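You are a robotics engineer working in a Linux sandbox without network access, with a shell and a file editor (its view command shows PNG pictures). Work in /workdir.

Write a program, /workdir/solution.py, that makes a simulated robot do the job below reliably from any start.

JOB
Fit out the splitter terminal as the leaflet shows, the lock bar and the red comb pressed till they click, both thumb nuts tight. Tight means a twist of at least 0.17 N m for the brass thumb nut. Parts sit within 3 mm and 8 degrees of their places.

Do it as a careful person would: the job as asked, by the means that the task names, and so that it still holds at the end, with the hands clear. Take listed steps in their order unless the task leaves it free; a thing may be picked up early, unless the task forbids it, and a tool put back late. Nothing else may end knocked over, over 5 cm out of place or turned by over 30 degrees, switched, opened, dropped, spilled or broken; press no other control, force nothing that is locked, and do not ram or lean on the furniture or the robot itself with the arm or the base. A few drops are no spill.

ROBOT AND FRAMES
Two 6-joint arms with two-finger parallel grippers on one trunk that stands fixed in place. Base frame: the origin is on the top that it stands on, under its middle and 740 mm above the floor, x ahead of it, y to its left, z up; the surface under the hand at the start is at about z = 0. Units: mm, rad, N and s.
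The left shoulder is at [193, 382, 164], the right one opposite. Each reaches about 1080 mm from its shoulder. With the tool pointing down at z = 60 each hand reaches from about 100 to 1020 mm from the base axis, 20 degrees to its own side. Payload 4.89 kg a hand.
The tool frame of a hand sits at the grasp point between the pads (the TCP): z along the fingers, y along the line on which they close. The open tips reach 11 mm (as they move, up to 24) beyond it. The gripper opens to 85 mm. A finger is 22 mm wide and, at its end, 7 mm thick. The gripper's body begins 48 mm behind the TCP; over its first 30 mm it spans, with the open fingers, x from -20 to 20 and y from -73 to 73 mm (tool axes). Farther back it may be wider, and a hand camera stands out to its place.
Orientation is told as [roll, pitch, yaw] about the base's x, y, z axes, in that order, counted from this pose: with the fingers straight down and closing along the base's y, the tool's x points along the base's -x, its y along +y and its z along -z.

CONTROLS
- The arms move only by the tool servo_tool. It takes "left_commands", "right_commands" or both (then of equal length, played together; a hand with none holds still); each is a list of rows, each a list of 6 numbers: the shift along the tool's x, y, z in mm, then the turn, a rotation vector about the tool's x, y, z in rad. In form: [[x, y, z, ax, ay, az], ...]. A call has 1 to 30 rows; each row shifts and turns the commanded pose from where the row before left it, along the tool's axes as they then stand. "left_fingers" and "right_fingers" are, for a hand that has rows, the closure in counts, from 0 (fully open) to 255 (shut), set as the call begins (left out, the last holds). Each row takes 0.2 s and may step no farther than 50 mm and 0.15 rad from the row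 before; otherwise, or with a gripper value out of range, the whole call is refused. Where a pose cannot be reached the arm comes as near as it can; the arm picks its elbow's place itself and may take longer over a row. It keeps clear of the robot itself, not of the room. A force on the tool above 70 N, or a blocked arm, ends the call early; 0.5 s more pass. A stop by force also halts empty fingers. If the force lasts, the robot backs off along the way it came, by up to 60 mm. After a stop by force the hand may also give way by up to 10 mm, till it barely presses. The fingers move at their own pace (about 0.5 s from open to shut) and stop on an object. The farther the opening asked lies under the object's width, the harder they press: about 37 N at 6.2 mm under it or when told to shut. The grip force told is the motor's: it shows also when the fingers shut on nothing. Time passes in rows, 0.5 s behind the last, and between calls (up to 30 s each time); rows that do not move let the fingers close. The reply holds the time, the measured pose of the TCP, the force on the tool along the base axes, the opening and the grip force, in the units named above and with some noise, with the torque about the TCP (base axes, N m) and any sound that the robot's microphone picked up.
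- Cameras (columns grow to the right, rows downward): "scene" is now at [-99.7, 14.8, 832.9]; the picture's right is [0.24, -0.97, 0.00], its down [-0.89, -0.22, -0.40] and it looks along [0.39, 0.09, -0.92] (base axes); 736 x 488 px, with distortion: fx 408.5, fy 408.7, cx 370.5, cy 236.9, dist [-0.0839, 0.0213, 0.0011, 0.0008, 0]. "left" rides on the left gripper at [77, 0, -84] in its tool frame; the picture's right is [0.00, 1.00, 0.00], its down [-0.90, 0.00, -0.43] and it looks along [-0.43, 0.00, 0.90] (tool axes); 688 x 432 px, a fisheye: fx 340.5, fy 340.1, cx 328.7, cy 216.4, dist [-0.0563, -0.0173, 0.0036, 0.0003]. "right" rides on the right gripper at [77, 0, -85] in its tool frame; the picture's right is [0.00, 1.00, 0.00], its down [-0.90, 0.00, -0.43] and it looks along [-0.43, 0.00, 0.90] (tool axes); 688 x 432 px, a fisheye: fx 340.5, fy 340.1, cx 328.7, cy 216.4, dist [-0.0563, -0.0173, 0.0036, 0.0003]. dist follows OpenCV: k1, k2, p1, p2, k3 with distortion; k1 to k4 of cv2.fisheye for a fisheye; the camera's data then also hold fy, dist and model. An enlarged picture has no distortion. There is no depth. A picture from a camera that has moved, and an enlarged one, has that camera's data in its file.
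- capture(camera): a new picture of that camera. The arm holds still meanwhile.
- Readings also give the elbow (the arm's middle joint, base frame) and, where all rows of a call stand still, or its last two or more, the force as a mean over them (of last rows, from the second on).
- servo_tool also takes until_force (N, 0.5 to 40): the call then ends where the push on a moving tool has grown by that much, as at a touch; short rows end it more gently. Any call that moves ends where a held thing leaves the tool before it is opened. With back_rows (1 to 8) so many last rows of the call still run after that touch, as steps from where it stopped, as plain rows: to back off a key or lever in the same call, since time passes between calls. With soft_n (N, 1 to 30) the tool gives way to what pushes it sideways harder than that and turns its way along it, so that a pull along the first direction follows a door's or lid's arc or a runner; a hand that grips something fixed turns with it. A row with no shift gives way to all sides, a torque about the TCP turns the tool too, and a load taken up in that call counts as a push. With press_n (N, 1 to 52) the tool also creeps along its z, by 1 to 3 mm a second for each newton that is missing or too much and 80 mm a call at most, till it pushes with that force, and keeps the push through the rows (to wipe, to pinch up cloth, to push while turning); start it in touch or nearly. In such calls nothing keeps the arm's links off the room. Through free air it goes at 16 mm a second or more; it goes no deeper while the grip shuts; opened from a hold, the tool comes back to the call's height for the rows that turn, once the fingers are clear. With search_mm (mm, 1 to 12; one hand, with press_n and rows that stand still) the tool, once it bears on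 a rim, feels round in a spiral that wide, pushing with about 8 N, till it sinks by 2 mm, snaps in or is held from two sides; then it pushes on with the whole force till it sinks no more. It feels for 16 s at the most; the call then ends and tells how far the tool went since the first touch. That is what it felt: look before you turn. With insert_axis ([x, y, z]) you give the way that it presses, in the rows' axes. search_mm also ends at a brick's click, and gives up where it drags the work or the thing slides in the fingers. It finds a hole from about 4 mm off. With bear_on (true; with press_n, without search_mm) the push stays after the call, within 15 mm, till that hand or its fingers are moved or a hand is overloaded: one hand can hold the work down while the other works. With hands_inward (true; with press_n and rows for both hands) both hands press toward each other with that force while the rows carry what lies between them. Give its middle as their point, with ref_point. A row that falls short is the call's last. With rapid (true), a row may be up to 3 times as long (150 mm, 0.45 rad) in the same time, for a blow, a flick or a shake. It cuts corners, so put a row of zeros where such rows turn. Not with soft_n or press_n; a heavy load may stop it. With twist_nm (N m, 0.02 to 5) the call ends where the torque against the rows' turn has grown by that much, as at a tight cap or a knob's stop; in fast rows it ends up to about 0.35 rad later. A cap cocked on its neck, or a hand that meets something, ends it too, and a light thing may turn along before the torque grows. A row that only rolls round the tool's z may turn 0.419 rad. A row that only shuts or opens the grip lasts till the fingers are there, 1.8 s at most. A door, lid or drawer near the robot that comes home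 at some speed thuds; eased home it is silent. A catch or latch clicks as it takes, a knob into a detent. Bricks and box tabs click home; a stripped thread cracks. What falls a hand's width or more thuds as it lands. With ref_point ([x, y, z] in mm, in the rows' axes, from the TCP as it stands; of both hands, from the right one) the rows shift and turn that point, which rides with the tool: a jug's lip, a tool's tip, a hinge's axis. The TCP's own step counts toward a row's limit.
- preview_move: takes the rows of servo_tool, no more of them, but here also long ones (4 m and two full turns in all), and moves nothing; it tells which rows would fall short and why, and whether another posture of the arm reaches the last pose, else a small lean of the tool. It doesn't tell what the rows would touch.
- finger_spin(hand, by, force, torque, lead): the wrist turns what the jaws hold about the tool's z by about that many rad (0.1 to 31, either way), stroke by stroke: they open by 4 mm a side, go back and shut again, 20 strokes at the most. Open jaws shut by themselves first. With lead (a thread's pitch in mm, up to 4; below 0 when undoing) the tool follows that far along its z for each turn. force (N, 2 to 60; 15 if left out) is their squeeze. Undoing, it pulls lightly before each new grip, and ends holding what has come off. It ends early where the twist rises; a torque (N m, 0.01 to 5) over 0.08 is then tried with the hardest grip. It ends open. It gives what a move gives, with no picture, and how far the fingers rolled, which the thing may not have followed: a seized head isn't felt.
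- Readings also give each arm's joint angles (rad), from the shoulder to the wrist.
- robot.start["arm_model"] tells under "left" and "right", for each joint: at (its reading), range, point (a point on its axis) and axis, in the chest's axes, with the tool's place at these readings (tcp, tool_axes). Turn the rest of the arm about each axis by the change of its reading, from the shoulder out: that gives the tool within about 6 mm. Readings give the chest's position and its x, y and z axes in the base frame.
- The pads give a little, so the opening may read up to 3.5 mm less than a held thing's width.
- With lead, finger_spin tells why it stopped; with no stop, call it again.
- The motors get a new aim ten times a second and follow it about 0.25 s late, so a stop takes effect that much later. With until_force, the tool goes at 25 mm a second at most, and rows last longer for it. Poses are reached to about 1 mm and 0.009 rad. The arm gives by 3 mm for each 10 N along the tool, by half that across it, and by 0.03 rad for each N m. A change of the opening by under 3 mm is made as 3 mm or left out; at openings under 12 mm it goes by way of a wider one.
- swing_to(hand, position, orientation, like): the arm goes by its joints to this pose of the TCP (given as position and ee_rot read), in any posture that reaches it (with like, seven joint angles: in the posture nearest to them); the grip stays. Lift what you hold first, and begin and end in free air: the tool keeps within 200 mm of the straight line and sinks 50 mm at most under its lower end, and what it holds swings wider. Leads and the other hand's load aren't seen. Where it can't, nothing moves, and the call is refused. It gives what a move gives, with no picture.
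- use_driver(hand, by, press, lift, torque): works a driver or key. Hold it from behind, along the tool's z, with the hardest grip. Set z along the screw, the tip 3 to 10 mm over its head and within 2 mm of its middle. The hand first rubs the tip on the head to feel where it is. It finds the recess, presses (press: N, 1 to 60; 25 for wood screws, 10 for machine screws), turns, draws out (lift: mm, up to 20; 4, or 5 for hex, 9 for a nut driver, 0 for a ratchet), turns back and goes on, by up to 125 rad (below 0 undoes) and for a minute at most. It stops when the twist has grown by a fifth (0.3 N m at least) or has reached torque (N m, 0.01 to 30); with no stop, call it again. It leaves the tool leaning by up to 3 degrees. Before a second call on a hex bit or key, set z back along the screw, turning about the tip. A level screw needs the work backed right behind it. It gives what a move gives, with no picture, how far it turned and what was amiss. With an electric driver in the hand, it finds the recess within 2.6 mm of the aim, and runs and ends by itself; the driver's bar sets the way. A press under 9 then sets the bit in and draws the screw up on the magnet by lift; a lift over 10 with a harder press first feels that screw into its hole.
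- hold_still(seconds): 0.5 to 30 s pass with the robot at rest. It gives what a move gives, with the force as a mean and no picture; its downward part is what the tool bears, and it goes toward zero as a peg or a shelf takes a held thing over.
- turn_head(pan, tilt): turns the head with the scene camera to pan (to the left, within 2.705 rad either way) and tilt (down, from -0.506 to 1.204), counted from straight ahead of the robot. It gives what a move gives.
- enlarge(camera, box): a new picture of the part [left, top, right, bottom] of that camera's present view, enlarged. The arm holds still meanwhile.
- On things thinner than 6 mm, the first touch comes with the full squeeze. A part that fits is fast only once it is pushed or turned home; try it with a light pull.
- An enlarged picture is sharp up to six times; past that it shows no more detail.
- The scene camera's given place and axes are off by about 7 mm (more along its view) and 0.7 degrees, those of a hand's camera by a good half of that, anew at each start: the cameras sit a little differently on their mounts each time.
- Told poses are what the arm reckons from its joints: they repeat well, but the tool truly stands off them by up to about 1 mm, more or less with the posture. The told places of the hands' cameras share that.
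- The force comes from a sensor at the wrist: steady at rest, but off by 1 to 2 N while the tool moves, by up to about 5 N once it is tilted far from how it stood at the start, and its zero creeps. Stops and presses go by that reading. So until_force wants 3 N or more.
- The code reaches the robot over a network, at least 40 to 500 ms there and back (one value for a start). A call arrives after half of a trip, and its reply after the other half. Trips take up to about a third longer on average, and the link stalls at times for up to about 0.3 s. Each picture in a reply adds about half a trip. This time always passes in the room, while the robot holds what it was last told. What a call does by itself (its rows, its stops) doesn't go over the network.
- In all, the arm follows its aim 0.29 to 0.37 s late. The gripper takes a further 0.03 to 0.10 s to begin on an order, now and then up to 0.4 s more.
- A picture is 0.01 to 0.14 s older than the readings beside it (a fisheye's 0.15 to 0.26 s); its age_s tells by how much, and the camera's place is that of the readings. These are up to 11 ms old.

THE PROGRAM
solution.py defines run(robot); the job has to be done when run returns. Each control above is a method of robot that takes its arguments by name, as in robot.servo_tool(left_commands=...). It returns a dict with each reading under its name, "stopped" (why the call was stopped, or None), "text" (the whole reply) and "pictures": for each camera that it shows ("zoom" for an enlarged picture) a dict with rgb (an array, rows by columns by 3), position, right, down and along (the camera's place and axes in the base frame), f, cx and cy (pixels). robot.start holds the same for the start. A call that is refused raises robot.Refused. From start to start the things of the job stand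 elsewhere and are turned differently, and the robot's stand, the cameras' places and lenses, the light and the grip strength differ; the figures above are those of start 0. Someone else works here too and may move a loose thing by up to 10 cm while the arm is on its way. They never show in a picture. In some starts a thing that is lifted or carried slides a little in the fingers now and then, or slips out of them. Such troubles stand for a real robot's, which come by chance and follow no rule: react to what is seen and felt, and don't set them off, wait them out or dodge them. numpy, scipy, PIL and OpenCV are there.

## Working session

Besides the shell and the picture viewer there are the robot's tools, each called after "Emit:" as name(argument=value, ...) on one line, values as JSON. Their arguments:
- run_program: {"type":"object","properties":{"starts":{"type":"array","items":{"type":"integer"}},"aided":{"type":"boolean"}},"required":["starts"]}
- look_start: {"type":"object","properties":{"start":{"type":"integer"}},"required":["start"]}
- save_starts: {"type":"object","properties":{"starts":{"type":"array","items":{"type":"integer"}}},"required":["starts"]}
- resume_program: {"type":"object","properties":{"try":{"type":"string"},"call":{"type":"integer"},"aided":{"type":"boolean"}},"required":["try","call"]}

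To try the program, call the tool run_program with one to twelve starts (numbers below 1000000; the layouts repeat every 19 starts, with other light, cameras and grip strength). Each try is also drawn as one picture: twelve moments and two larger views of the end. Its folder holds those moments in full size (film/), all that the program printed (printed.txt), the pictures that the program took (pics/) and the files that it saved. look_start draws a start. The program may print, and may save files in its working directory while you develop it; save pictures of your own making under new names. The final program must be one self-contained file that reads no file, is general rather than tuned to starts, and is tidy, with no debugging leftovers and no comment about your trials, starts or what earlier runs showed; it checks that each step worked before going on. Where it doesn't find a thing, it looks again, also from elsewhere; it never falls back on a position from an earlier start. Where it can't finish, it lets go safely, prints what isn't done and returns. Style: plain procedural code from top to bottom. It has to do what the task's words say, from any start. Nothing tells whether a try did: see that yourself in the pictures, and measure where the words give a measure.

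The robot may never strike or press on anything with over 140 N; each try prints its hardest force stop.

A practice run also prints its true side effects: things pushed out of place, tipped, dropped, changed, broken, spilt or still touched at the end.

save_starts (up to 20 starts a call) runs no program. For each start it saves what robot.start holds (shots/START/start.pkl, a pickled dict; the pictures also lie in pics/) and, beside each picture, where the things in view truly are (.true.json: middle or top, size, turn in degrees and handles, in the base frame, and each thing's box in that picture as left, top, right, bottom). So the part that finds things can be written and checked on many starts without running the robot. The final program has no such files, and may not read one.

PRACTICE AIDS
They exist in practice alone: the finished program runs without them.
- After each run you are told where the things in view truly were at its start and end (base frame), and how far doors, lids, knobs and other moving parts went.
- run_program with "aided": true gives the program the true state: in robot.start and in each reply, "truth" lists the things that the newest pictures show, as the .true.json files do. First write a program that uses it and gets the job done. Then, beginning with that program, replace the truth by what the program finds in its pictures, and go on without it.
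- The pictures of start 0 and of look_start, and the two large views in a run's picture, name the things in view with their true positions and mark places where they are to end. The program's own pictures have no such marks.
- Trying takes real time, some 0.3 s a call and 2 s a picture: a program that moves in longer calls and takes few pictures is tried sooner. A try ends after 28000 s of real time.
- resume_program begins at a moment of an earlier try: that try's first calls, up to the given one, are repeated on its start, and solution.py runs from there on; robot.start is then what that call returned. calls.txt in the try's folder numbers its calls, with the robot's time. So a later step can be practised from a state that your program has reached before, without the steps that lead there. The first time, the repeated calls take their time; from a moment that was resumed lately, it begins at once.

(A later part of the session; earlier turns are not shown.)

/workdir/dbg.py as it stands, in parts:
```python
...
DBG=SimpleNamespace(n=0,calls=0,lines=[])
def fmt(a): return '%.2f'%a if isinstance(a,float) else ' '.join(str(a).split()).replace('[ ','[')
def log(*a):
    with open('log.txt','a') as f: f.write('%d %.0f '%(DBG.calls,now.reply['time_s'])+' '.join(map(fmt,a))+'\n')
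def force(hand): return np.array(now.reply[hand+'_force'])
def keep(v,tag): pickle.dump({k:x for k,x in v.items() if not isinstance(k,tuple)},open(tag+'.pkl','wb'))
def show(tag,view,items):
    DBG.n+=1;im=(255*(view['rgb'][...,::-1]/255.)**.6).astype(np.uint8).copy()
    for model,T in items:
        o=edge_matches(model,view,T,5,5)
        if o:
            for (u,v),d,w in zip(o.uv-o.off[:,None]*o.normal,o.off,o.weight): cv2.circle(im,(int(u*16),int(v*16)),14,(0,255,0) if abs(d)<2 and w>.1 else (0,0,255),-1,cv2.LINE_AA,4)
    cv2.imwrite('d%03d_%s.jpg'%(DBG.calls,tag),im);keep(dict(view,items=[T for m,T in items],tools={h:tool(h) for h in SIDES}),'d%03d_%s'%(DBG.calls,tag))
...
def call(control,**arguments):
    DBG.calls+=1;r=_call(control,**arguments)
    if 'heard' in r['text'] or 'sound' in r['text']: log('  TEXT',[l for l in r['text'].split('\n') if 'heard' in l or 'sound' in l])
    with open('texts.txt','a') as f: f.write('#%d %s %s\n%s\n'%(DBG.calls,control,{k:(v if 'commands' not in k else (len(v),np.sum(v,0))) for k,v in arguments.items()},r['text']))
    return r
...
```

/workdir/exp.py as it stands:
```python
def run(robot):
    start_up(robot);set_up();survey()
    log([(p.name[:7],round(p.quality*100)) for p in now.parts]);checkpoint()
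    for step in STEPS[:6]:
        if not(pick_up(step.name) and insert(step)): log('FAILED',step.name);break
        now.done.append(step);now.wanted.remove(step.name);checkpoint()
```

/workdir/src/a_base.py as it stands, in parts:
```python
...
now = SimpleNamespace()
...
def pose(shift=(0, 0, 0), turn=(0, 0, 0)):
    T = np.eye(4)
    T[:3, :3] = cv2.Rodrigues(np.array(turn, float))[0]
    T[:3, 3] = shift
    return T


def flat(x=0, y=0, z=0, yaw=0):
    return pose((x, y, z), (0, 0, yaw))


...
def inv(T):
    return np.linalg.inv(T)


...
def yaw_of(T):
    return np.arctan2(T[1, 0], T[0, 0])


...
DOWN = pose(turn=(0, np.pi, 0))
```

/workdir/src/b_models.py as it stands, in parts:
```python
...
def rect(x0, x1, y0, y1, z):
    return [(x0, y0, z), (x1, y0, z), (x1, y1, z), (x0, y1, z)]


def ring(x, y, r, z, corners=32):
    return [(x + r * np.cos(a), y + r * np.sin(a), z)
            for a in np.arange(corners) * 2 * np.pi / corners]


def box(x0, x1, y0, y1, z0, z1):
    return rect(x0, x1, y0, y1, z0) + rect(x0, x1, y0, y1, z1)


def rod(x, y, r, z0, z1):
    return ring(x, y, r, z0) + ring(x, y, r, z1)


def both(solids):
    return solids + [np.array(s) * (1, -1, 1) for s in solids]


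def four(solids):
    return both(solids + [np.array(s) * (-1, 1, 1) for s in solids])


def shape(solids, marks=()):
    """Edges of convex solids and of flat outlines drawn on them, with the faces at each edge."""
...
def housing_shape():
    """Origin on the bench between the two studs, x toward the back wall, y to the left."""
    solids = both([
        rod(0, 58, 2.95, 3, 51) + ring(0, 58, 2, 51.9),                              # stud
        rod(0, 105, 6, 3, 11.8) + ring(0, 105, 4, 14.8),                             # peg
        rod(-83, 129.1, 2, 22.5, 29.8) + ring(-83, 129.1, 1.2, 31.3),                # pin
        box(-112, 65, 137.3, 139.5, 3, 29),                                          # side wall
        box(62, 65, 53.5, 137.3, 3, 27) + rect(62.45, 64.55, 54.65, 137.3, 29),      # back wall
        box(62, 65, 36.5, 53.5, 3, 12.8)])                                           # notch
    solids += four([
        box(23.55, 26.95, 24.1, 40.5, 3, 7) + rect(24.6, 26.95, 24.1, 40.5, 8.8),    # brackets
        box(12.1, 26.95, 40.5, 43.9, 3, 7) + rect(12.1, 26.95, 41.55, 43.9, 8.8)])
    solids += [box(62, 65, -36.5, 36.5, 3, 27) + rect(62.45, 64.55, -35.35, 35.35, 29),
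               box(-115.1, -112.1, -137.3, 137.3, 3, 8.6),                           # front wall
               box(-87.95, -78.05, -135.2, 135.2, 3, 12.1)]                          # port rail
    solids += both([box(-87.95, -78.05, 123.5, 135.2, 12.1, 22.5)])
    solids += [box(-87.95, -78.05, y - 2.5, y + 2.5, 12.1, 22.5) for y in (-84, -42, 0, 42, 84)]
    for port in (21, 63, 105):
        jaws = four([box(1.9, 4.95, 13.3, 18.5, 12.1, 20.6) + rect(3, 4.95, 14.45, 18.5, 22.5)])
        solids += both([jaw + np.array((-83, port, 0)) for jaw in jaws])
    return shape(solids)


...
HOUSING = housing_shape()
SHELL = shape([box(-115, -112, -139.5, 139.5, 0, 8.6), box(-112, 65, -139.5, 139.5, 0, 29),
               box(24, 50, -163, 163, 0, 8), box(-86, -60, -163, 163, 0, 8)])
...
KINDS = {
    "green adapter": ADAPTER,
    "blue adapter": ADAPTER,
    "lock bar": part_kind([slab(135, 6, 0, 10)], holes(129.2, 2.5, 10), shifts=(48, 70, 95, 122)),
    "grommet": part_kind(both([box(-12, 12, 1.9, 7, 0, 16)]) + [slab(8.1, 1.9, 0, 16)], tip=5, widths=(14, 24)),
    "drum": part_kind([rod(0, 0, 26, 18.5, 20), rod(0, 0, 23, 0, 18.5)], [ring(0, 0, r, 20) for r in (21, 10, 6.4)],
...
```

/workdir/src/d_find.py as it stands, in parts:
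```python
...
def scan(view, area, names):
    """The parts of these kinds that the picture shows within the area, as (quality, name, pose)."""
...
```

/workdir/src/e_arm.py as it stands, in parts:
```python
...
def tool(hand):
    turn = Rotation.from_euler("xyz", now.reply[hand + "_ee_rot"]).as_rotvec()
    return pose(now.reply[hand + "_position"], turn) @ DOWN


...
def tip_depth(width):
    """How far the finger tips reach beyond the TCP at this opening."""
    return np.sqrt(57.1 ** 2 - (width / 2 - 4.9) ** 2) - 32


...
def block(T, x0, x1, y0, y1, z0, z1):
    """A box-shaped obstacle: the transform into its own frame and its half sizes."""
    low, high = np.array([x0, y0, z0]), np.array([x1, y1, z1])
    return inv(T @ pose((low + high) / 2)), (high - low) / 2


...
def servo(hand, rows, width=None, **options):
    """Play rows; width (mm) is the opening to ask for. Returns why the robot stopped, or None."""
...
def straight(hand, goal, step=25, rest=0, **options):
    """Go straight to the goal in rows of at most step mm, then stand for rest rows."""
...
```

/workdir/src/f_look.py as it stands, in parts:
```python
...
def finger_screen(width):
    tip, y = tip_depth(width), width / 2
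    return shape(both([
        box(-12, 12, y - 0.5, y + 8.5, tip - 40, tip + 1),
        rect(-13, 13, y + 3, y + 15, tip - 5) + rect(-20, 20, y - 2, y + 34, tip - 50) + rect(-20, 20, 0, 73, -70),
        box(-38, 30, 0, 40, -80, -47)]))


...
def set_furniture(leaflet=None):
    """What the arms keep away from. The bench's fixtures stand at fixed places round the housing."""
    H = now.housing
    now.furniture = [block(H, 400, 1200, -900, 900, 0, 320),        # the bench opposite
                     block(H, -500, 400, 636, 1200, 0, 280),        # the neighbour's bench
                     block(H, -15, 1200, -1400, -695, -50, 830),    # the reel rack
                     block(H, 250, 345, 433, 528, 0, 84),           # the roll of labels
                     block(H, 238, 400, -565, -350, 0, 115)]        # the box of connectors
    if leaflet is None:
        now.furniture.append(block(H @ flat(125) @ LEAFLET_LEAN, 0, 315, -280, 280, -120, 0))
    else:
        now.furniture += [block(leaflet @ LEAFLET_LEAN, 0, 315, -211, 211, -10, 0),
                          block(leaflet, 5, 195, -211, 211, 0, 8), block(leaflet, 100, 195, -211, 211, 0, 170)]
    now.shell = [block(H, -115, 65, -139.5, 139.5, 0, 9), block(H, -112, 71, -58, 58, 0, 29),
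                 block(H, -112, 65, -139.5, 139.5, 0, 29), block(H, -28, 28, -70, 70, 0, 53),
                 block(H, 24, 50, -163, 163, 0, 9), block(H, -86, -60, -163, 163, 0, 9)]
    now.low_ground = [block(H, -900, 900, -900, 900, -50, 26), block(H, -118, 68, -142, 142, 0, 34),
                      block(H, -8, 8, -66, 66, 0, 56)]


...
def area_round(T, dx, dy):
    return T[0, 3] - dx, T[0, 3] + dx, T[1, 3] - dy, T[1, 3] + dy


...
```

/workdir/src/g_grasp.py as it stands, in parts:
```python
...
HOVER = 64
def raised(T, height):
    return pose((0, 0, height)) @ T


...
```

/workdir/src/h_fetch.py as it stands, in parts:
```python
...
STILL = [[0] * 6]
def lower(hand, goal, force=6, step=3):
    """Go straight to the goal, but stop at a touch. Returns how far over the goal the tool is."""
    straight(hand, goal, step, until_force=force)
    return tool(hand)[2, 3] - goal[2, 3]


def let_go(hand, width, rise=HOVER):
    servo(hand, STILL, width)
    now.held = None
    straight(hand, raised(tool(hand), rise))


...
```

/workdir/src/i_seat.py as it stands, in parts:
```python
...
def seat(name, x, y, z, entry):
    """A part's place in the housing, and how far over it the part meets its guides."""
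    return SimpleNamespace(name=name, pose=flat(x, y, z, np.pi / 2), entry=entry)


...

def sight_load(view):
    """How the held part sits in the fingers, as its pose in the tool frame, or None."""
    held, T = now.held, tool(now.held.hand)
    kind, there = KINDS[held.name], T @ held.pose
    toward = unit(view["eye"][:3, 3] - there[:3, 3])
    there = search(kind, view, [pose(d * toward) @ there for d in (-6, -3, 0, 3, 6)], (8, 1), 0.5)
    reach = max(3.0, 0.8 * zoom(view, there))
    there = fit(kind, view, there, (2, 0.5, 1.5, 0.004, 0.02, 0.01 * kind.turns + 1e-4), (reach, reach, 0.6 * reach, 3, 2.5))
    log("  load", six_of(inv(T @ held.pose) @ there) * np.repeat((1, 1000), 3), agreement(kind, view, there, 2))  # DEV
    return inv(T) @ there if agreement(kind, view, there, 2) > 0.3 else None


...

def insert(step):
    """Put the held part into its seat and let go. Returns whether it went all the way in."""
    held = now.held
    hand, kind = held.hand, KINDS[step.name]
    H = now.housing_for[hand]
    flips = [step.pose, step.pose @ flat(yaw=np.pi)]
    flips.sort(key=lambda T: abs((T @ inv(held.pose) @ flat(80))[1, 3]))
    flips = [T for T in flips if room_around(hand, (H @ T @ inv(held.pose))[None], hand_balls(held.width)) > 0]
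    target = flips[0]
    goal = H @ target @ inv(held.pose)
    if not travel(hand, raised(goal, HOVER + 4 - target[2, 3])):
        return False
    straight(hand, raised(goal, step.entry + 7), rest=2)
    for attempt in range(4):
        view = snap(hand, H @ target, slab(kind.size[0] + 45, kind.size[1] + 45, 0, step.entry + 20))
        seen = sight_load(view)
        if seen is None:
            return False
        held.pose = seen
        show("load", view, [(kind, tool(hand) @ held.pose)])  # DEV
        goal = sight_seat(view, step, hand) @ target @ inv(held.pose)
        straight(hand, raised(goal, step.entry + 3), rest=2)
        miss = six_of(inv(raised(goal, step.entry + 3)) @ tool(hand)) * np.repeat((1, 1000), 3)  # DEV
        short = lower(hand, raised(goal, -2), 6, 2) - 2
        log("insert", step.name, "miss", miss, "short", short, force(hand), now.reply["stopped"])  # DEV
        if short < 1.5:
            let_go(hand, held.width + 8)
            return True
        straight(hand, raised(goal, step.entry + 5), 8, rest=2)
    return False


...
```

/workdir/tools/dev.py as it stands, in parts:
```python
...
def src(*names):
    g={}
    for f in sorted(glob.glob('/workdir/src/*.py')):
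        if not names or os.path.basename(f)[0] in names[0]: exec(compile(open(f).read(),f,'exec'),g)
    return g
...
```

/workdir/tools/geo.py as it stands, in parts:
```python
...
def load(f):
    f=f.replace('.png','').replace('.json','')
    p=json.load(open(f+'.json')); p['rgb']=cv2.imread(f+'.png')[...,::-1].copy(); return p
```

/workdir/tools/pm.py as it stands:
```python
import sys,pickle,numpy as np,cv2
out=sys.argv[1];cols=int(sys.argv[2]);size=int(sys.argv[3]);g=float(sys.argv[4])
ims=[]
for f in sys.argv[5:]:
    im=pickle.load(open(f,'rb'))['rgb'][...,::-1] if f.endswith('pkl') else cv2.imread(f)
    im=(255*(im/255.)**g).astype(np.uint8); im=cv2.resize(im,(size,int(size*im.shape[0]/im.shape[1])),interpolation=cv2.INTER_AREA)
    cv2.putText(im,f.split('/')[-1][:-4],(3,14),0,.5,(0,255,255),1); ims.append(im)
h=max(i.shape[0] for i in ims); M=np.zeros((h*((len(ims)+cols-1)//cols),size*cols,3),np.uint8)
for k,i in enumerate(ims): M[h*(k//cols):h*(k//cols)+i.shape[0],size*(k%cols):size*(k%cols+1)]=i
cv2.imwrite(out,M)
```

```bash
cd /workdir/runs/014_start7; cat log.txt; ls | tr '\n' ' '; tail -32 texts.txt | cut -c1-220; cd ../..; rm -f v/*; python tools/pm.py v/a.png 3 640 1 $(ls runs/014_start7/d*.jpg | head -12)
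```

```text
38 58 [('lock ba', 99), ('drum', 99), ('drum', 96), ('splitte', 92), ('cassett', 83), ('blue ad', 92), ('green a', 91), ('green a', 91), ('blue ad', 86), ('green a', 85), ('grommet', 83), ('thumb n', 80), ('green a', 77), ('grommet', 78), ('spacer', 77), ('comb', 74), ('cover', 63), ('spacer', 75), ('thumb n', 71)]
38 58 CHECKPOINT
45 90 take green adapter left True short -0.15 width 27.20 38.80 [-0.3 -0.1 0.4]
50 103 load [1.44 -0.03 -1.53 -0.22 -13.31 2.28] 0.82
50 103 seat [-0.56 0.12 0.01 -0.15 -1.3 -0.05] 0.71
52 108 insert green adapter miss [-0.5 -0.42 -0.69 -1.7 -1.34 2.79] short 0.38 [-1.3 -0.9 1.6] stopped in row 9 (left hand): the force on the tool changed by as much as was asked; the commanded pose now lies on the row's line, as far along as the tool got
54 110 CHECKPOINT
61 120 take green adapter left True short 0.15 width 27.20 38.50 [-0.7 0. 1.2]
65 125 load [0.39 -0.02 -1.77 -0.14 -6.56 0.58] 0.84
65 125 seat [-0.61 -0.02 0.05 -0.15 -0.95 -0.33] 0.73
67 130 insert green adapter miss [0.61 0.28 -0.02 0.65 0.39 -4.78] short 0.42 [-0.8 -0.7 1.3] stopped in row 8 (left hand): the force on the tool changed by as much as was asked; the commanded pose now lies on the row's line, as far along as the tool got
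69 132 CHECKPOINT
76 144 take green adapter left False short 0.11 width 19.20 0.00 [-0.6 -0.3 0.6]
76 144 take failed green adapter 0.11 19.20 None
81 149 not there green adapter [52.88 281.54]
89 169 take green adapter right True short 0.15 width 27.60 38.80 [0.5 0.1 0.6]
93 174 load [3.86 0.77 -2.62 -0.05 -6.07 -0.63] 0.48
93 174 seat [-0.24 0.47 0.25 0.09 -0.79 -0.36] 0.73
95 178 insert green adapter miss [0.28 -0.15 -0.58 -3.09 3.14 -6.64] short 8.78 [0. 0. 1.1] stopped in row 5 (right hand): the force on the tool changed by as much as was asked; the commanded pose now lies on the row's line, as far along as the tool got
97 179 load [-0.48 0. 0.73 0.02 -7.78 1.1 ] 0.64
97 179 seat [-0.22 0.31 0.05 0.18 -0.64 -0.39] 0.70
99 182 insert green adapter miss [0.23 -0.82 -0.28 -3.05 -6.56 5.21] short 10.28 [0. -0.2 1.1] stopped in row 5 (right hand): the force on the tool changed by as much as was asked; the commanded pose now lies on the row's line, as far along as the tool got
101 184 load [1.56 0.29 -2.43 0.11 6.02 -1.61] 0.50
101 184 seat [-0.42 0.37 0.16 0.11 -0.46 -0.95] 0.71
103 187 insert green adapter miss [0.64 -0.23 0.13 6.01 -0.58 6.27] short 7.47 [0. -0.2 0.6] stopped in row 6 (right hand): the force on the tool changed by as much as was asked; the commanded pose now lies on the row's line, as far along as the tool got
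105 189 load [-1.66 -0.46 2.75 -0.05 -8.39 -1.12] 0.64
105 189 seat [-0.31 0.31 -0.07 0.2 -0.4 -0.67] 0.67
107 192 insert green adapter miss [0.57 -0.27 0.48 -1.92 0.09 6.67] short 10.53 [0.1 -0.1 1.8] stopped in row 5 (right hand): the force on the tool changed by as much as was asked; the commanded pose now lies on the row's line, as far along as the tool got
108 193 FAILED green adapter
calls.txt cp038.pk cp054.pk cp069.pk d041_look.jpg d041_look.pkl d050_load.jpg d050_load.pkl d050_seat.jpg d050_seat.pkl d057_look.jpg d057_look.pkl d065_load.jpg d065_load.pkl d065_seat.jpg d065_seat.pkl d072_look.jpg d072_look.pkl d081_look.jpg d081_look.pkl d085_look.jpg d085_look.pkl d093_load.jpg d093_load.pkl d093_seat.jpg d093_seat.pkl d097_load.jpg d097_load.pkl d097_seat.jpg d097_seat.pkl d101_load.jpg d101_load.pkl d101_seat.jpg d101_seat.pkl d105_load.jpg d105_load.pkl d105_seat.jpg d105_seat.pkl film film.png log.txt pics printed.txt solution.py texts.txt right_grip_force: 37.8
right_joint angles: [0.845, 0.185, 0.0, 2.208, 2.379, 1.58, -0.721]
right_elbow: [106.8, -357.2, 582.1]
right joints allow a turn about the tool's z of: [3.665, -2.269]
chest position: [0.1, -0.0, 163.9]
chest axes: [[1.0, 0.0, 0.0], [0.0, 1.0, 0.0], [0.0, 0.0, 1.0]]
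head pan, tilt: [-0.002, 1.201]
stopped in row 5 (right hand): the force on the tool changed by as much as was asked; the commanded pose now lies on the row's line, as far along as the tool got
#108 servo_tool {'right_commands': (3, array([ 0.3 ,  0.27, -4.87,  0.  , -0.  , -0.01]))}
time_s: 193.2
left_position: [189.9, 168.0, 619.8]
left_ee_rot: [0.007, 0.003, -0.801]
left_force: [-0.5, 0.3, -0.1]
left_mean force: [-0.48, 0.13, 0.03]
left_moment: [-0.04, -0.07, 0.0]
left_gripper_width: 41.2
left_grip_force: 0.1
left_joint angles: [0.609, -0.272, 0.0, 1.016, 0.742, 1.578, -0.192]
left_elbow: [-37.9, 480.0, 572.9]
right_position: [254.6, -2.1, 56.3]
right_ee_rot: [0.002, 0.016, 1.576]
right_force: [0.6, -0.2, 0.1]
right_mean force: [0.52, -0.11, 0.45]
right_moment: [0.03, 0.05, -0.01]
right_gripper_width: 27.6
right_grip_force: 38.6
right_joint angles: [0.845, 0.175, 0.0, 2.203, 2.363, 1.58, -0.73]
right_elbow: [103.9, -360.1, 583.0]
right joints allow a turn about the tool's z of: [3.665, -2.269]
chest position: [0.1, -0.0, 163.9]
chest axes: [[1.0, 0.0, 0.0], [0.0, 1.0, 0.0], [0.0, 0.0, 1.0]]
head pan, tilt: [-0.002, 1.201]
```

View /workdir/v/a.png

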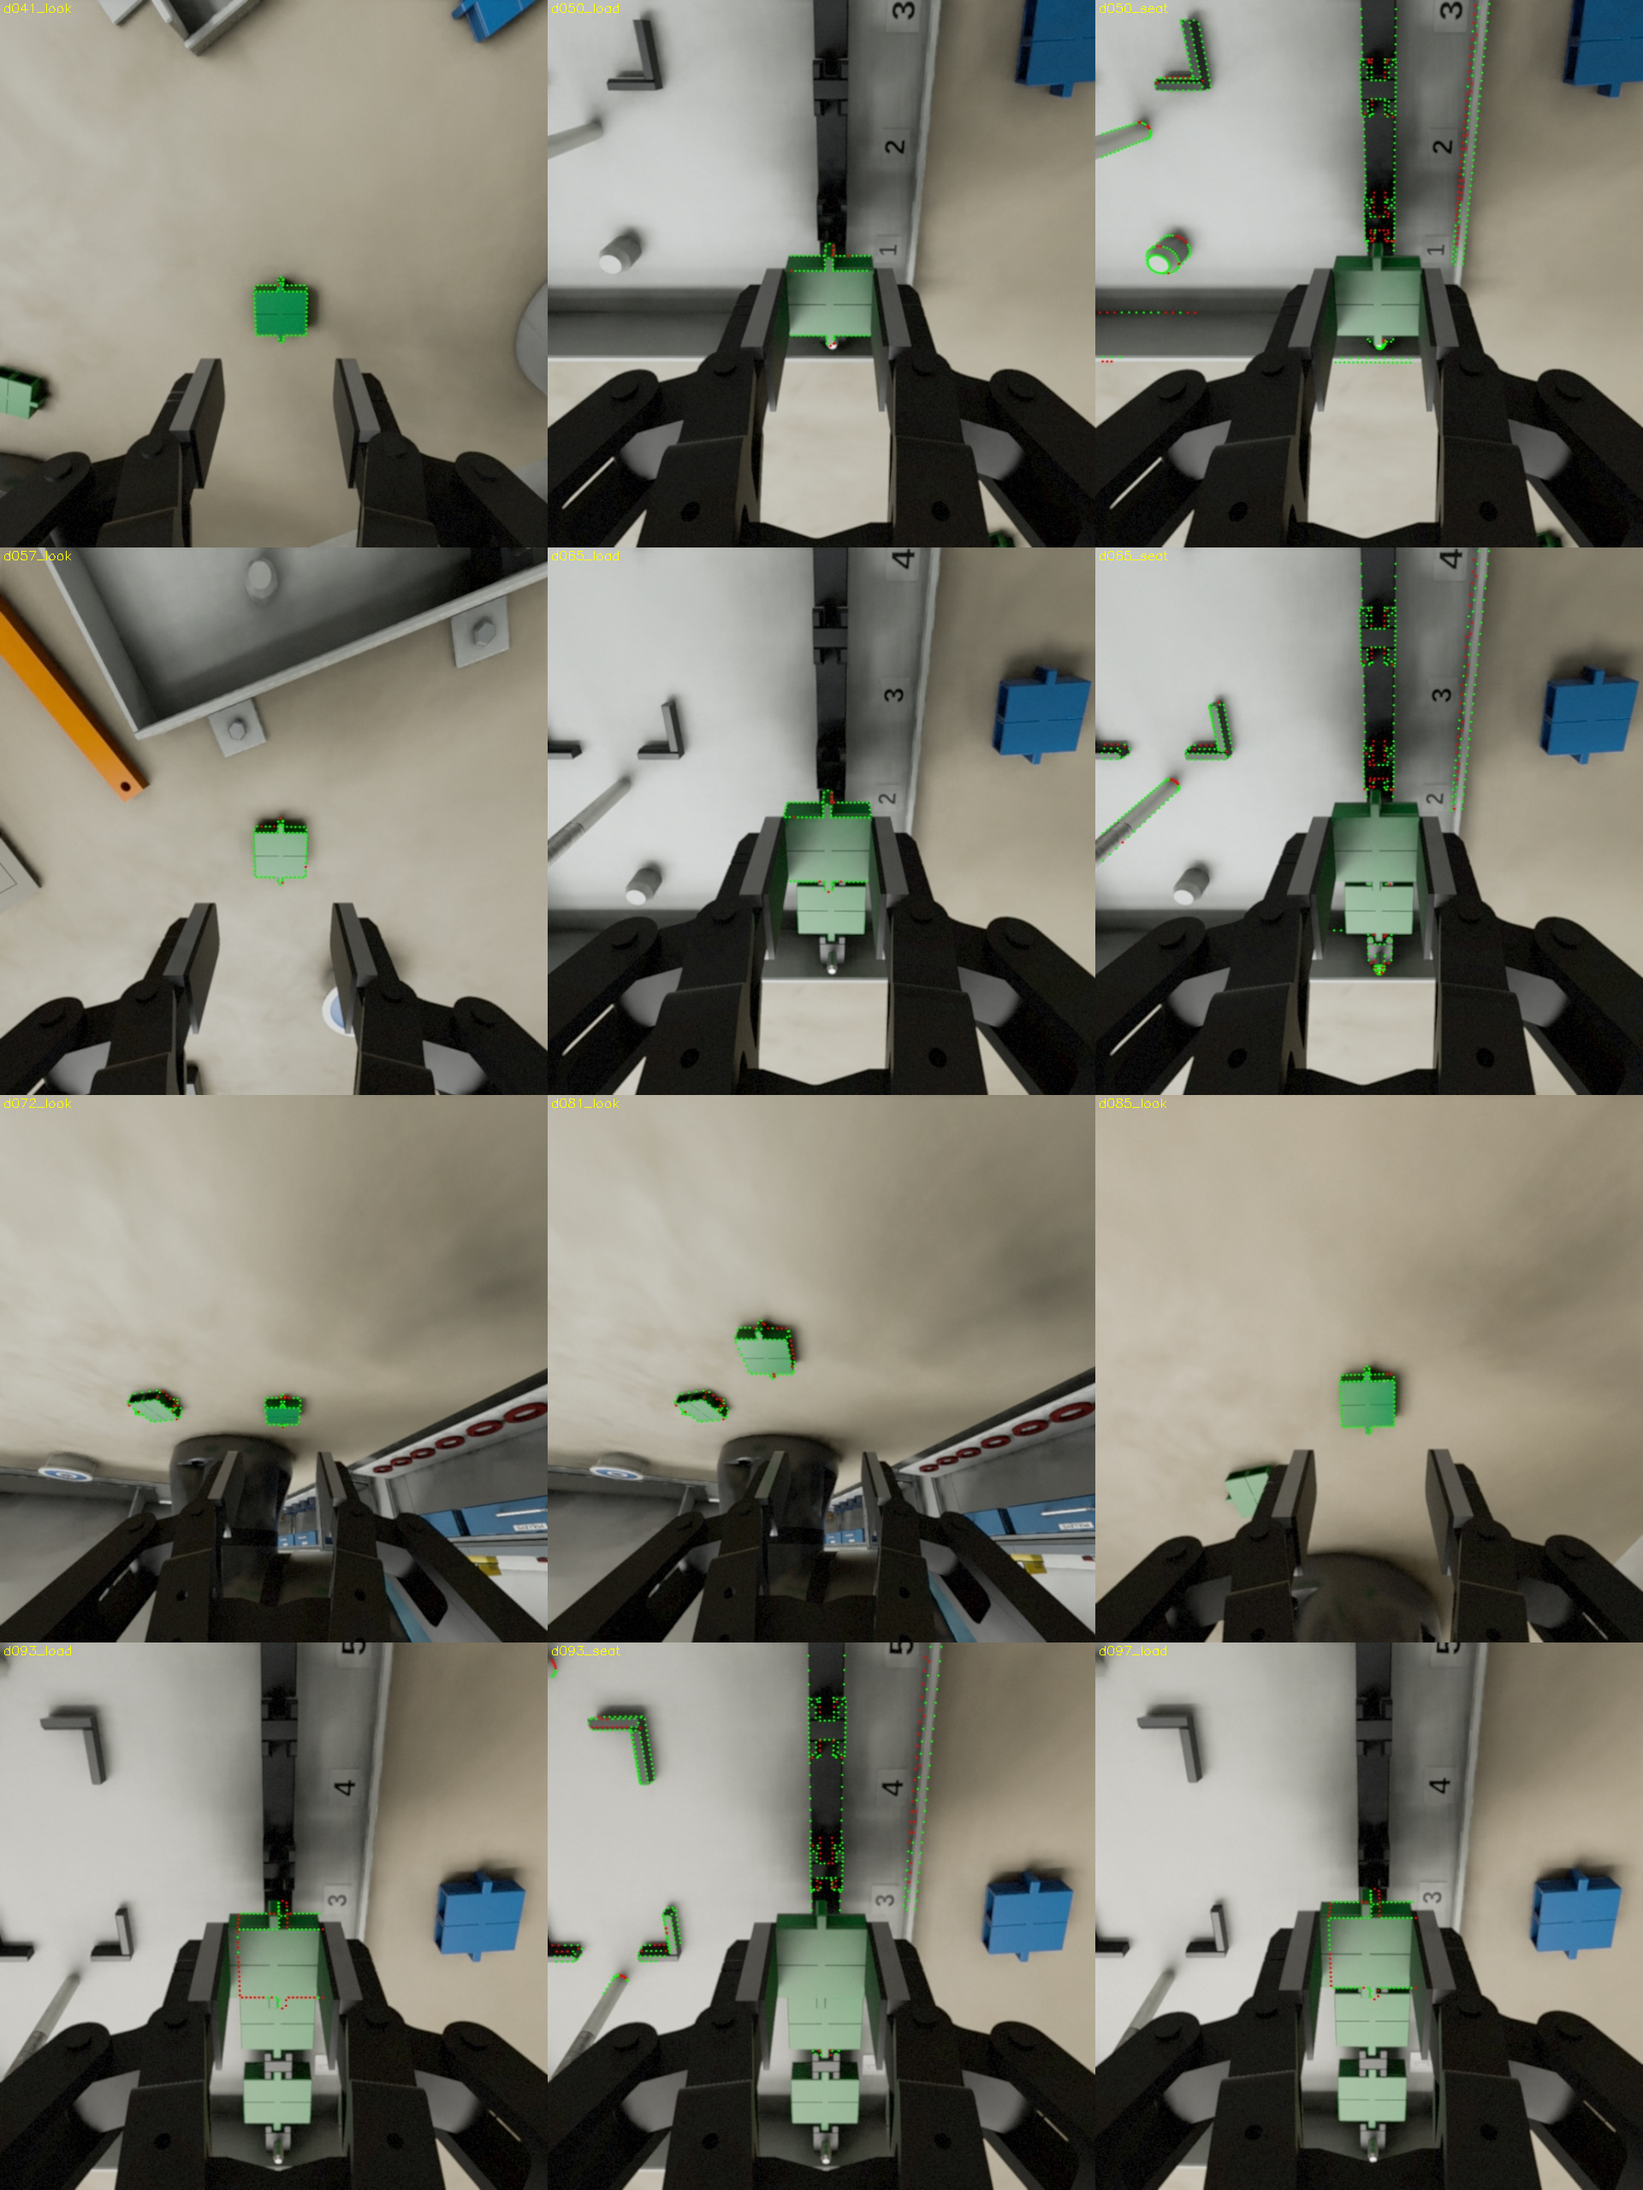

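```bash
cd /workdir/runs/014_start7; awk '/^#7[3-8] /{p=1} /^#79 /{p=0} p' texts.txt | grep -E '^#|^left_(pos|ee|force|gripper|grip_)|stop|time' | tr '\n' ' ' | sed 's/#/\n#/g' | cut -c1-330; cat calls.txt | sed -n '70,78p' | cut -c1-150; python - <<'E'
import pickle,numpy as np
np.set_printoptions(precision=1,suppress=True)
for f in ('d072_look','d081_look','d085_look'):
    v=pickle.load(open(f+'.pkl','rb'));print([ (T[:3,3],round(np.degrees(np.arctan2(T[1,0],T[0,0])))) for T in v['items']])
n=pickle.load(open('cp038.pk','rb'));print([(p.name,p.pose[:2,3]) for p in n['parts'] if 'green' in p.name],n['mount'],n['housing_for'])
E
```

```text
#73 servo_tool {'left_commands': (2, array([-1.17,  1.44, 39.  ,  0.01, -0.  ,  0.01])), 'left_fingers': 133} time_s: 139.9 left_position: [61.6, 262.7, 49.8] left_ee_rot: [0.004, -0.596, 1.986] left_force: [-0.6, -0.1, -0.4] left_gripper_width: 41.2 left_grip_force: 0.1 
#74 servo_tool {'left_commands': (5, array([ 1.06,  0.31, 24.57,  0.  , -0.  , -0.  ])), 'until_force': 8} time_s: 141.6 left_position: [56.0, 273.4, 29.0] left_ee_rot: [-0.002, -0.606, 1.981] left_force: [-0.6, 0.1, 0.4] left_gripper_width: 41.2 left_grip_force: 0.0 
#75 servo_tool {'left_commands': (2, array([-0.68, -0.43,  0.61, -0.01,  0.01, -0.  ]))} time_s: 142.7 left_position: [56.1, 274.5, 29.1] left_ee_rot: [-0.001, -0.606, 1.99] left_force: [-0.5, -0.1, 0.6] left_gripper_width: 41.2 left_grip_force: 0.0 
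#76 servo_tool {'left_commands': (1, array([0, 0, 0, 0, 0, 0])), 'left_fingers': 196} time_s: 143.9 left_position: [56.1, 274.6, 29.1] left_ee_rot: [0.003, -0.597, 1.988] left_force: [-0.6, -0.3, 0.6] left_gripper_width: 19.2 left_grip_force: 0.0 
#77 servo_tool {'left_commands': (1, array([0, 0, 0, 0, 0, 0])), 'left_fingers': 133} time_s: 145.0 left_position: [56.1, 274.6, 29.1] left_ee_rot: [0.003, -0.597, 1.988] left_force: [-0.5, -0.4, 0.6] left_gripper_width: 41.2 left_grip_force: 0.1 
#78 servo_tool {'left_commands': (3, array([-35.98,   0.16, -52.93,  -0.  ,  -0.  ,  -0.  ]))} time_s: 146.3 left_position: [55.4, 274.3, 93.4] left_ee_rot: [-0.001, -0.597, 1.99] left_force: [-0.8, 0.2, -0.1] left_gripper_width: 41.2 left_grip_force: 0.1 
70 134.5 s servo_tool
71 135.5 s servo_tool
72 135.6 s enlarge
73 139.9 s servo_tool
74 141.6 s servo_tool
75 142.7 s servo_tool
76 143.9 s servo_tool
77 145.0 s servo_tool
78 146.3 s servo_tool
[(array([ 52.9, 281.5,  -0. ]), 114), (array([147.4, 316.8,   0. ]), -144)]
[(array([109. , 238.4,  -0. ]), 113), (array([147.2, 316.2,   0. ]), -145)]
[(array([111.9, 238.5,  -0. ]), 114)]
[('green adapter', array([369.1, 194.2])), ('green adapter', array([108.4, 149.4])), ('green adapter', array([ 53.9, 281.6])), ('green adapter', array([148.8, 317. ]))] {'left': array([[ 1. , -0. , -0. ,  4.1],
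       [ 0. ,  1. , -0. ,  0.5],
       [ 0. ,  0. ,  1. ,  6. ],
       [ 0. ,  0. ,  0. ,  1. ]]), 'right': array([[  1. ,  -0. ,  -0. ,  -1.1],
       [  0. ,   1. ,  -0. ,   0.1],
       [  0. ,   0. ,   1. , -11. ],
       [  0. ,   0. ,   0. ,   1. ]]), 'scene': array([[ 1. , -0. ,  0. ,  2. ],
       [ 0. ,  1. , -0. , 13.8],
       [-0. ,  0. ,  1. , 10.5],
       [ 0. ,  0. ,  0. ,  1. ]])} {'left': array([[  1. ,   0. ,  -0. , 335.4],
       [ -0. ,   1. ,  -0. , -20.7],
       [  0. ,   0. ,   1. ,   0.1],
       [  0. ,   0. ,   0. ,   1. ]]), 'right': array([[  1. ,  -0. ,  -0. , 337.2],
       [  0. ,   1. ,  -0. , -20.7],
       [  0. ,   0. ,   1. ,   0.2],
       [  0. ,   0. ,   0. ,   1. ]])}
```

```bash
cd /workdir && python - <<'E'
s=open('src/b_models.py').read()
a=s.index('    solids = both([\n        rod(0, 58');b=s.index('    return shape(solids)\n')
s=s[:a]+'''    solids = both([
        rod(0, 58, 2.95, 5, 53) + ring(0, 58, 2, 53.9),                              # stud
        rod(0, 105, 6, 5, 13.8) + ring(0, 105, 4, 16.8),                             # peg
        rod(-83, 129.1, 2, 24.5, 31.8) + ring(-83, 129.1, 1.2, 33.3),                # pin
        box(-112, 65, 137.3, 139.5, 5, 31),                                          # side wall
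        box(62, 65, 53.5, 137.3, 5, 29) + rect(62.45, 64.55, 54.65, 137.3, 31),      # back wall
        box(62, 65, 36.5, 53.5, 5, 14.8)])                                           # notch
    solids += four([
        box(23.55, 26.95, 24.1, 40.5, 5, 9) + rect(24.6, 26.95, 24.1, 40.5, 10.8),   # brackets
        box(12.1, 26.95, 40.5, 43.9, 5, 9) + rect(12.1, 26.95, 41.55, 43.9, 10.8)])
    solids += [box(62, 65, -36.5, 36.5, 5, 29) + rect(62.45, 64.55, -35.35, 35.35, 31),
               box(-115.1, -112.1, -137.3, 137.3, 5, 10.6),                          # front wall
               box(-87.95, -78.05, -135.2, 135.2, 5, 14.1)]                          # port rail
    solids += both([box(-87.95, -78.05, 123.5, 135.2, 14.1, 24.5)])
    solids += [box(-87.95, -78.05, y - 2.5, y + 2.5, 14.1, 24.5) for y in (-84, -42, 0, 42, 84)]
    for port in (21, 63, 105):
        jaws = four([box(1.9, 4.95, 13.3, 18.5, 14.1, 22.6) + rect(3, 4.95, 14.45, 18.5, 24.5)])
        solids += both([jaw + np.array((-83, port, 0)) for jaw in jaws])
'''+s[b:]
s=s.replace('''SHELL = shape([box(-115, -112, -139.5, 139.5, 0, 8.6), box(-112, 65, -139.5, 139.5, 0, 29),''','''SHELL = shape([box(-115, -112, -139.5, 139.5, 0, 10.6), box(-112, 65, -139.5, 139.5, 0, 31),''')
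open('src/b_models.py','w').write(s)
s=open('src/f_look.py').read()
s=s.replace("139.5, 0, 9), block(H, -112, 71, -58, 58, 0, 29)","139.5, 0, 11), block(H, -112, 71, -58, 58, 0, 31)").replace("139.5, 0, 29), block(H, -28, 28, -70, 70, 0, 53)","139.5, 0, 31), block(H, -28, 28, -70, 70, 0, 55)")
s=s.replace("142, 0, 34)","142, 0, 37)").replace("66, 0, 56)","66, 0, 58)")
s=s.replace("box(-12, 12, y - 0.5, y + 8.5, tip - 40, tip + 1)","box(-12, 12, y + 2, y + 8.5, tip - 40, tip + 1)").replace("rect(-20, 20, y - 2, y + 34, tip - 50)","rect(-20, 20, y + 1, y + 34, tip - 50)")
open('src/f_look.py','w').write(s)
s=open('src/i_seat.py').read()
a=s.index('STEPS = ');b=s.index('def sight_load')
s=s[:a]+'''STEPS = ([seat("green adapter", -83, y, 14.1, 10.4) for y in (105, 63, 21, -21)]
         + [seat("blue adapter", -83, y, 14.1, 10.4) for y in (-63, -105)]
         + [seat("lock bar", -83, 0, 24.5, 8.8)]
         + [seat("grommet", 63.5, y, 14.8, 16.2) for y in (45, -45)]
         + [seat("drum", 0, y, 5, 11.8) for y in (105, -105)]
         + [seat("splitter", 0, 0, 5, 5.8)]
         + [seat("spacer", 0, y, 5, 49) for y in (58, -58)]
         + [seat("cassette", 0, 0, 23, 31), seat("comb", 0, 0, 25, 4.7), seat("cover", 0, 0, 34.3, 19.7)]
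         + [seat("thumb nut", 0, y, 36.8, 17.2) for y in (58, -58)])


'''+s[b:]
s=s.replace("(8, 1), 0.5)","(8, 2.5), 0.5)").replace("(2, 0.5, 1.5, 0.004, 0.02,","(2, 1, 1.5, 0.004, 0.02,")
s=s.replace("target = flips[0]\n","target = flips[0]\n")
s=s.replace('''        if short < 1.5:
            let_go(hand, held.width + 8)
            return True
''','''        if step.name == "thumb nut":
            for _ in range(5):
                call("finger_spin", hand=hand, by=31, force=15, torque=0.25, lead=1.0)
                log("spin", tool(hand)[2, 3] - goal[2, 3], now.reply["stopped"], now.reply["text"].split("pan, tilt")[-1])
                if tool(hand)[2, 3] - goal[2, 3] < 2:
                    break
            let_go(hand, held.width + 8)
            return True
        if short < (step.entry - 2 if step.name in ("lock bar", "comb") else 1.5):
            let_go(hand, held.width + (4 if step.name == "comb" else 8), HOVER - target[2, 3] + 10)
            if step.name in ("lock bar", "comb"):
                press(hand, step, goal @ held.pose)
            return True
''')
s=s.replace('''def insert(step):''','''def press(hand, step, place):
    """Press a part home with the shut fingers."""
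    top = KINDS[step.name].size[2]
    way = inv(place) @ tool(hand)
    for x in (0, 115, -115) if step.name == "lock bar" else (0,):
        goal = place @ flat(x, 0, top + tip_depth(0), yaw_of(way) + np.pi) @ DOWN
        straight(hand, raised(goal, 14), width=0, rest=2)
        short = lower(hand, raised(goal, -3), 5) - 3
        servo(hand, STILL * 12, press_n=48)
        log("press", x, short, tool(hand)[2, 3] - goal[2, 3], force(hand), now.reply["text"].split("pan, tilt")[-1])  # DEV
        straight(hand, raised(goal, 14))
    straight(hand, raised(goal, 45))


def insert(step):''')
open('src/i_seat.py','w').write(s)
E
sed -i 's/STEPS\[:6\]/STEPS/' exp.py; sed -i 's/\+.\\n.)$/+"\\n")/' dbg.py; python - <<'E'
s=open('/workdir/dbg.py').read()
s=s.replace("def fmt(a): return '%.2f'%a if isinstance(a,float) else ' '.join(str(a).split()).replace('[ ','[')","def fmt(a): return '%.2f'%a if isinstance(a,float) else ' '.join(str(a).split()).replace('[ ','[').replace(\": the force on the tool changed by as much as was asked; the commanded pose now lies on the row's line, as far along as the tool got\",'')")
open('/workdir/dbg.py','w').write(s)
E
./mk
```

```text
(no output)
```

Emit:
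run_program(starts=[7])

```text
start 7: the program ran to its end; ended at 307 s after 119 calls; force stops 0; side effects: none; picture: runs/015_start7/film.png
truly, at the start (base frame, mm): black splitter block middle [526.0, 377.0, 7.0], turned -109.0 degrees; green duplex adapter middle [107.0, 151.0, 5.0], turned -32.0 degrees; green duplex adapter middle [367.0, 195.0, 5.0], turned -110.0 degrees; green duplex adapter middle [148.0, 318.0, 5.0], turned 36.0 degrees; blue duplex adapter middle [177.0, 9.0, 5.0], turned 94.0 degrees; blue duplex adapter middle [424.0, 508.0, 5.0], turned 9.0 degrees; routing drum middle [254.0, 508.0, 10.0], turned -18.0 degrees; cable grommet middle [461.0, 251.0, 8.0], turned 7.0 degrees; tray spacer middle [227.0, -234.0, 9.0], turned 104.0 degrees; routing drum middle [353.0, 306.0, 10.0], turned -34.0 degrees; cable grommet middle [353.0, 426.0, 8.0], turned -100.0 degrees; tray spacer middle [209.0, -305.0, 9.0], turned 30.0 degrees; cream splice cassette middle [334.0, -258.0, 6.0], turned -152.0 degrees; clear cassette cover middle [477.0, -513.0, 8.0], turned -92.0 degrees; orange lock bar middle [451.0, 9.0, 5.0], turned 102.0 degrees; brass thumb nut middle [350.0, -362.0, 9.0], turned 160.0 degrees
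truly, at the end (base frame, mm): black splitter block middle [526.0, 377.0, 7.0], turned -109.0 degrees; green duplex adapter middle [107.0, 151.0, 5.0], turned -32.0 degrees; green duplex adapter middle [252.0, 85.0, 19.0], turned -90.0 degrees; green duplex adapter middle [52.0, 283.0, 5.0], turned 114.0 degrees; green duplex adapter middle [148.0, 318.0, 5.0], turned 36.0 degrees; blue duplex adapter middle [177.0, 9.0, 5.0], turned 94.0 degrees; blue duplex adapter middle [424.0, 508.0, 5.0], turned 9.0 degrees; routing drum middle [254.0, 508.0, 10.0], turned -18.0 degrees; cable grommet middle [461.0, 251.0, 8.0], turned 7.0 degrees; tray spacer middle [227.0, -234.0, 9.0], turned 104.0 degrees; routing drum middle [353.0, 306.0, 10.0], turned -34.0 degrees; cable grommet middle [353.0, 426.0, 8.0], turned -100.0 degrees; cream splice cassette middle [334.0, -258.0, 6.0], turned -152.0 degrees; clear cassette cover middle [477.0, -513.0, 8.0], turned -92.0 degrees; orange lock bar middle [451.0, 9.0, 5.0], turned 102.0 degrees; brass thumb nut middle [350.0, -362.0, 9.0], turned 160.0 degrees
```

```bash
cd /workdir/runs/015_start7; cat log.txt; ls *.jpg| tr '\n' ' '
```

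```text
38 60 [('lock ba', 98), ('drum', 100), ('drum', 97), ('splitte', 94), ('blue ad', 98), ('cassett', 84), ('green a', 93), ('green a', 89), ('blue ad', 88), ('green a', 85), ('thumb n', 82), ('comb', 80), ('green a', 79), ('grommet', 78), ('cover', 65), ('grommet', 76), ('spacer', 76), ('spacer', 75), ('thumb n', 74)]
38 60 CHECKPOINT
45 88 take green adapter left True short -0.05 width 27.60 38.30 [-0.5 -0.3 -0.2]
49 93 load [0.08 0.44 0.34 -0.3 -8.86 3.14] 0.88
49 93 seat [-0.96 0.43 0.08 0.12 -1.25 -0.18] 0.71
51 97 insert green adapter miss [0.16 0.45 0.12 -3.55 1.35 -9.17] short 0.58 [-1. -0.2 0.8] stopped in row 8 (left hand)
53 99 CHECKPOINT
57 111 not there green adapter [108.88 149.88]
61 126 not there green adapter [54.35 282.31]
65 140 not there green adapter [147.89 317.62]
75 168 not there green adapter [108.84 149.87]
79 182 not there green adapter [54.38 282.29]
83 196 not there green adapter [147.56 317.75]
93 223 not there green adapter [108.86 149.86]
97 238 not there green adapter [54.36 282.29]
101 251 not there green adapter [147.4 318.48]
111 278 not there green adapter [108.87 149.87]
115 293 not there green adapter [54.35 282.27]
119 307 not there green adapter [147.78 318.41]
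119 307 FAILED green adapter
d041_look.jpg d049_load.jpg d049_seat.jpg d057_look.jpg d061_look.jpg d065_look.jpg d075_look.jpg d079_look.jpg d083_look.jpg d093_look.jpg d097_look.jpg d101_look.jpg d111_look.jpg d115_look.jpg d119_look.jpg 
```

```bash
cd /workdir; rm -f v/*; python tools/pm.py v/a.png 3 500 1 runs/015_start7/d0{41,57,61}_look.jpg; cd tools; cat > dl.py <<'E'
from dev import *
G=src('abcdefghi');globals().update({k:v for k,v in G.items() if not k.startswith('__')})
def state(run,n=None):
    d=glob.glob(f'/workdir/runs/{run:03d}_*')[0] if isinstance(run,int) else '/workdir/runs/'+run
    cps=sorted(glob.glob(d+'/cp*.pk'));cp=[c for c in cps if n is None or int(os.path.basename(c)[2:-3])<=n][-1]
    vars(now).update(pickle.load(open(cp,'rb')));return d
def view(d,n,tag): return pickle.load(open(f'{d}/d{n:03d}_{tag}.pkl','rb'))
E
python -c "
from dl import *
d=state(15,57);v=view(d,57,'look')
print([(round(q,2),n,T[:2,3]) for q,n,T in scan(v,area_round(flat(108,150),130,130),set(now.wanted))]);print(now.wanted)"
```

```text
[(np.float64(0.14), 'cover', array([112.53, 155.27])), (np.float64(0.11), 'cover', array([104.45, 142.79])), (np.float64(0.11), 'cover', array([102.65, 151.02])), (np.float64(0.07), 'cover', array([173.17,  17.45])), (np.float64(0.1), 'drum', array([102.45, 144.8 ])), (np.float64(0.06), 'drum', array([113.07, 152.36])), (np.float64(0.08), 'drum', array([102.35, 145.77])), (np.float64(0.07), 'drum', array([104.95, 147.55])), (np.float64(0.92), 'blue adapter', array([106.96, 149.78]))]
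['green adapter', 'green adapter', 'green adapter', 'blue adapter', 'blue adapter', 'lock bar', 'grommet', 'grommet', 'drum', 'drum', 'splitter', 'spacer', 'spacer', 'cassette', 'comb', 'cover', 'thumb nut', 'thumb nut']
```

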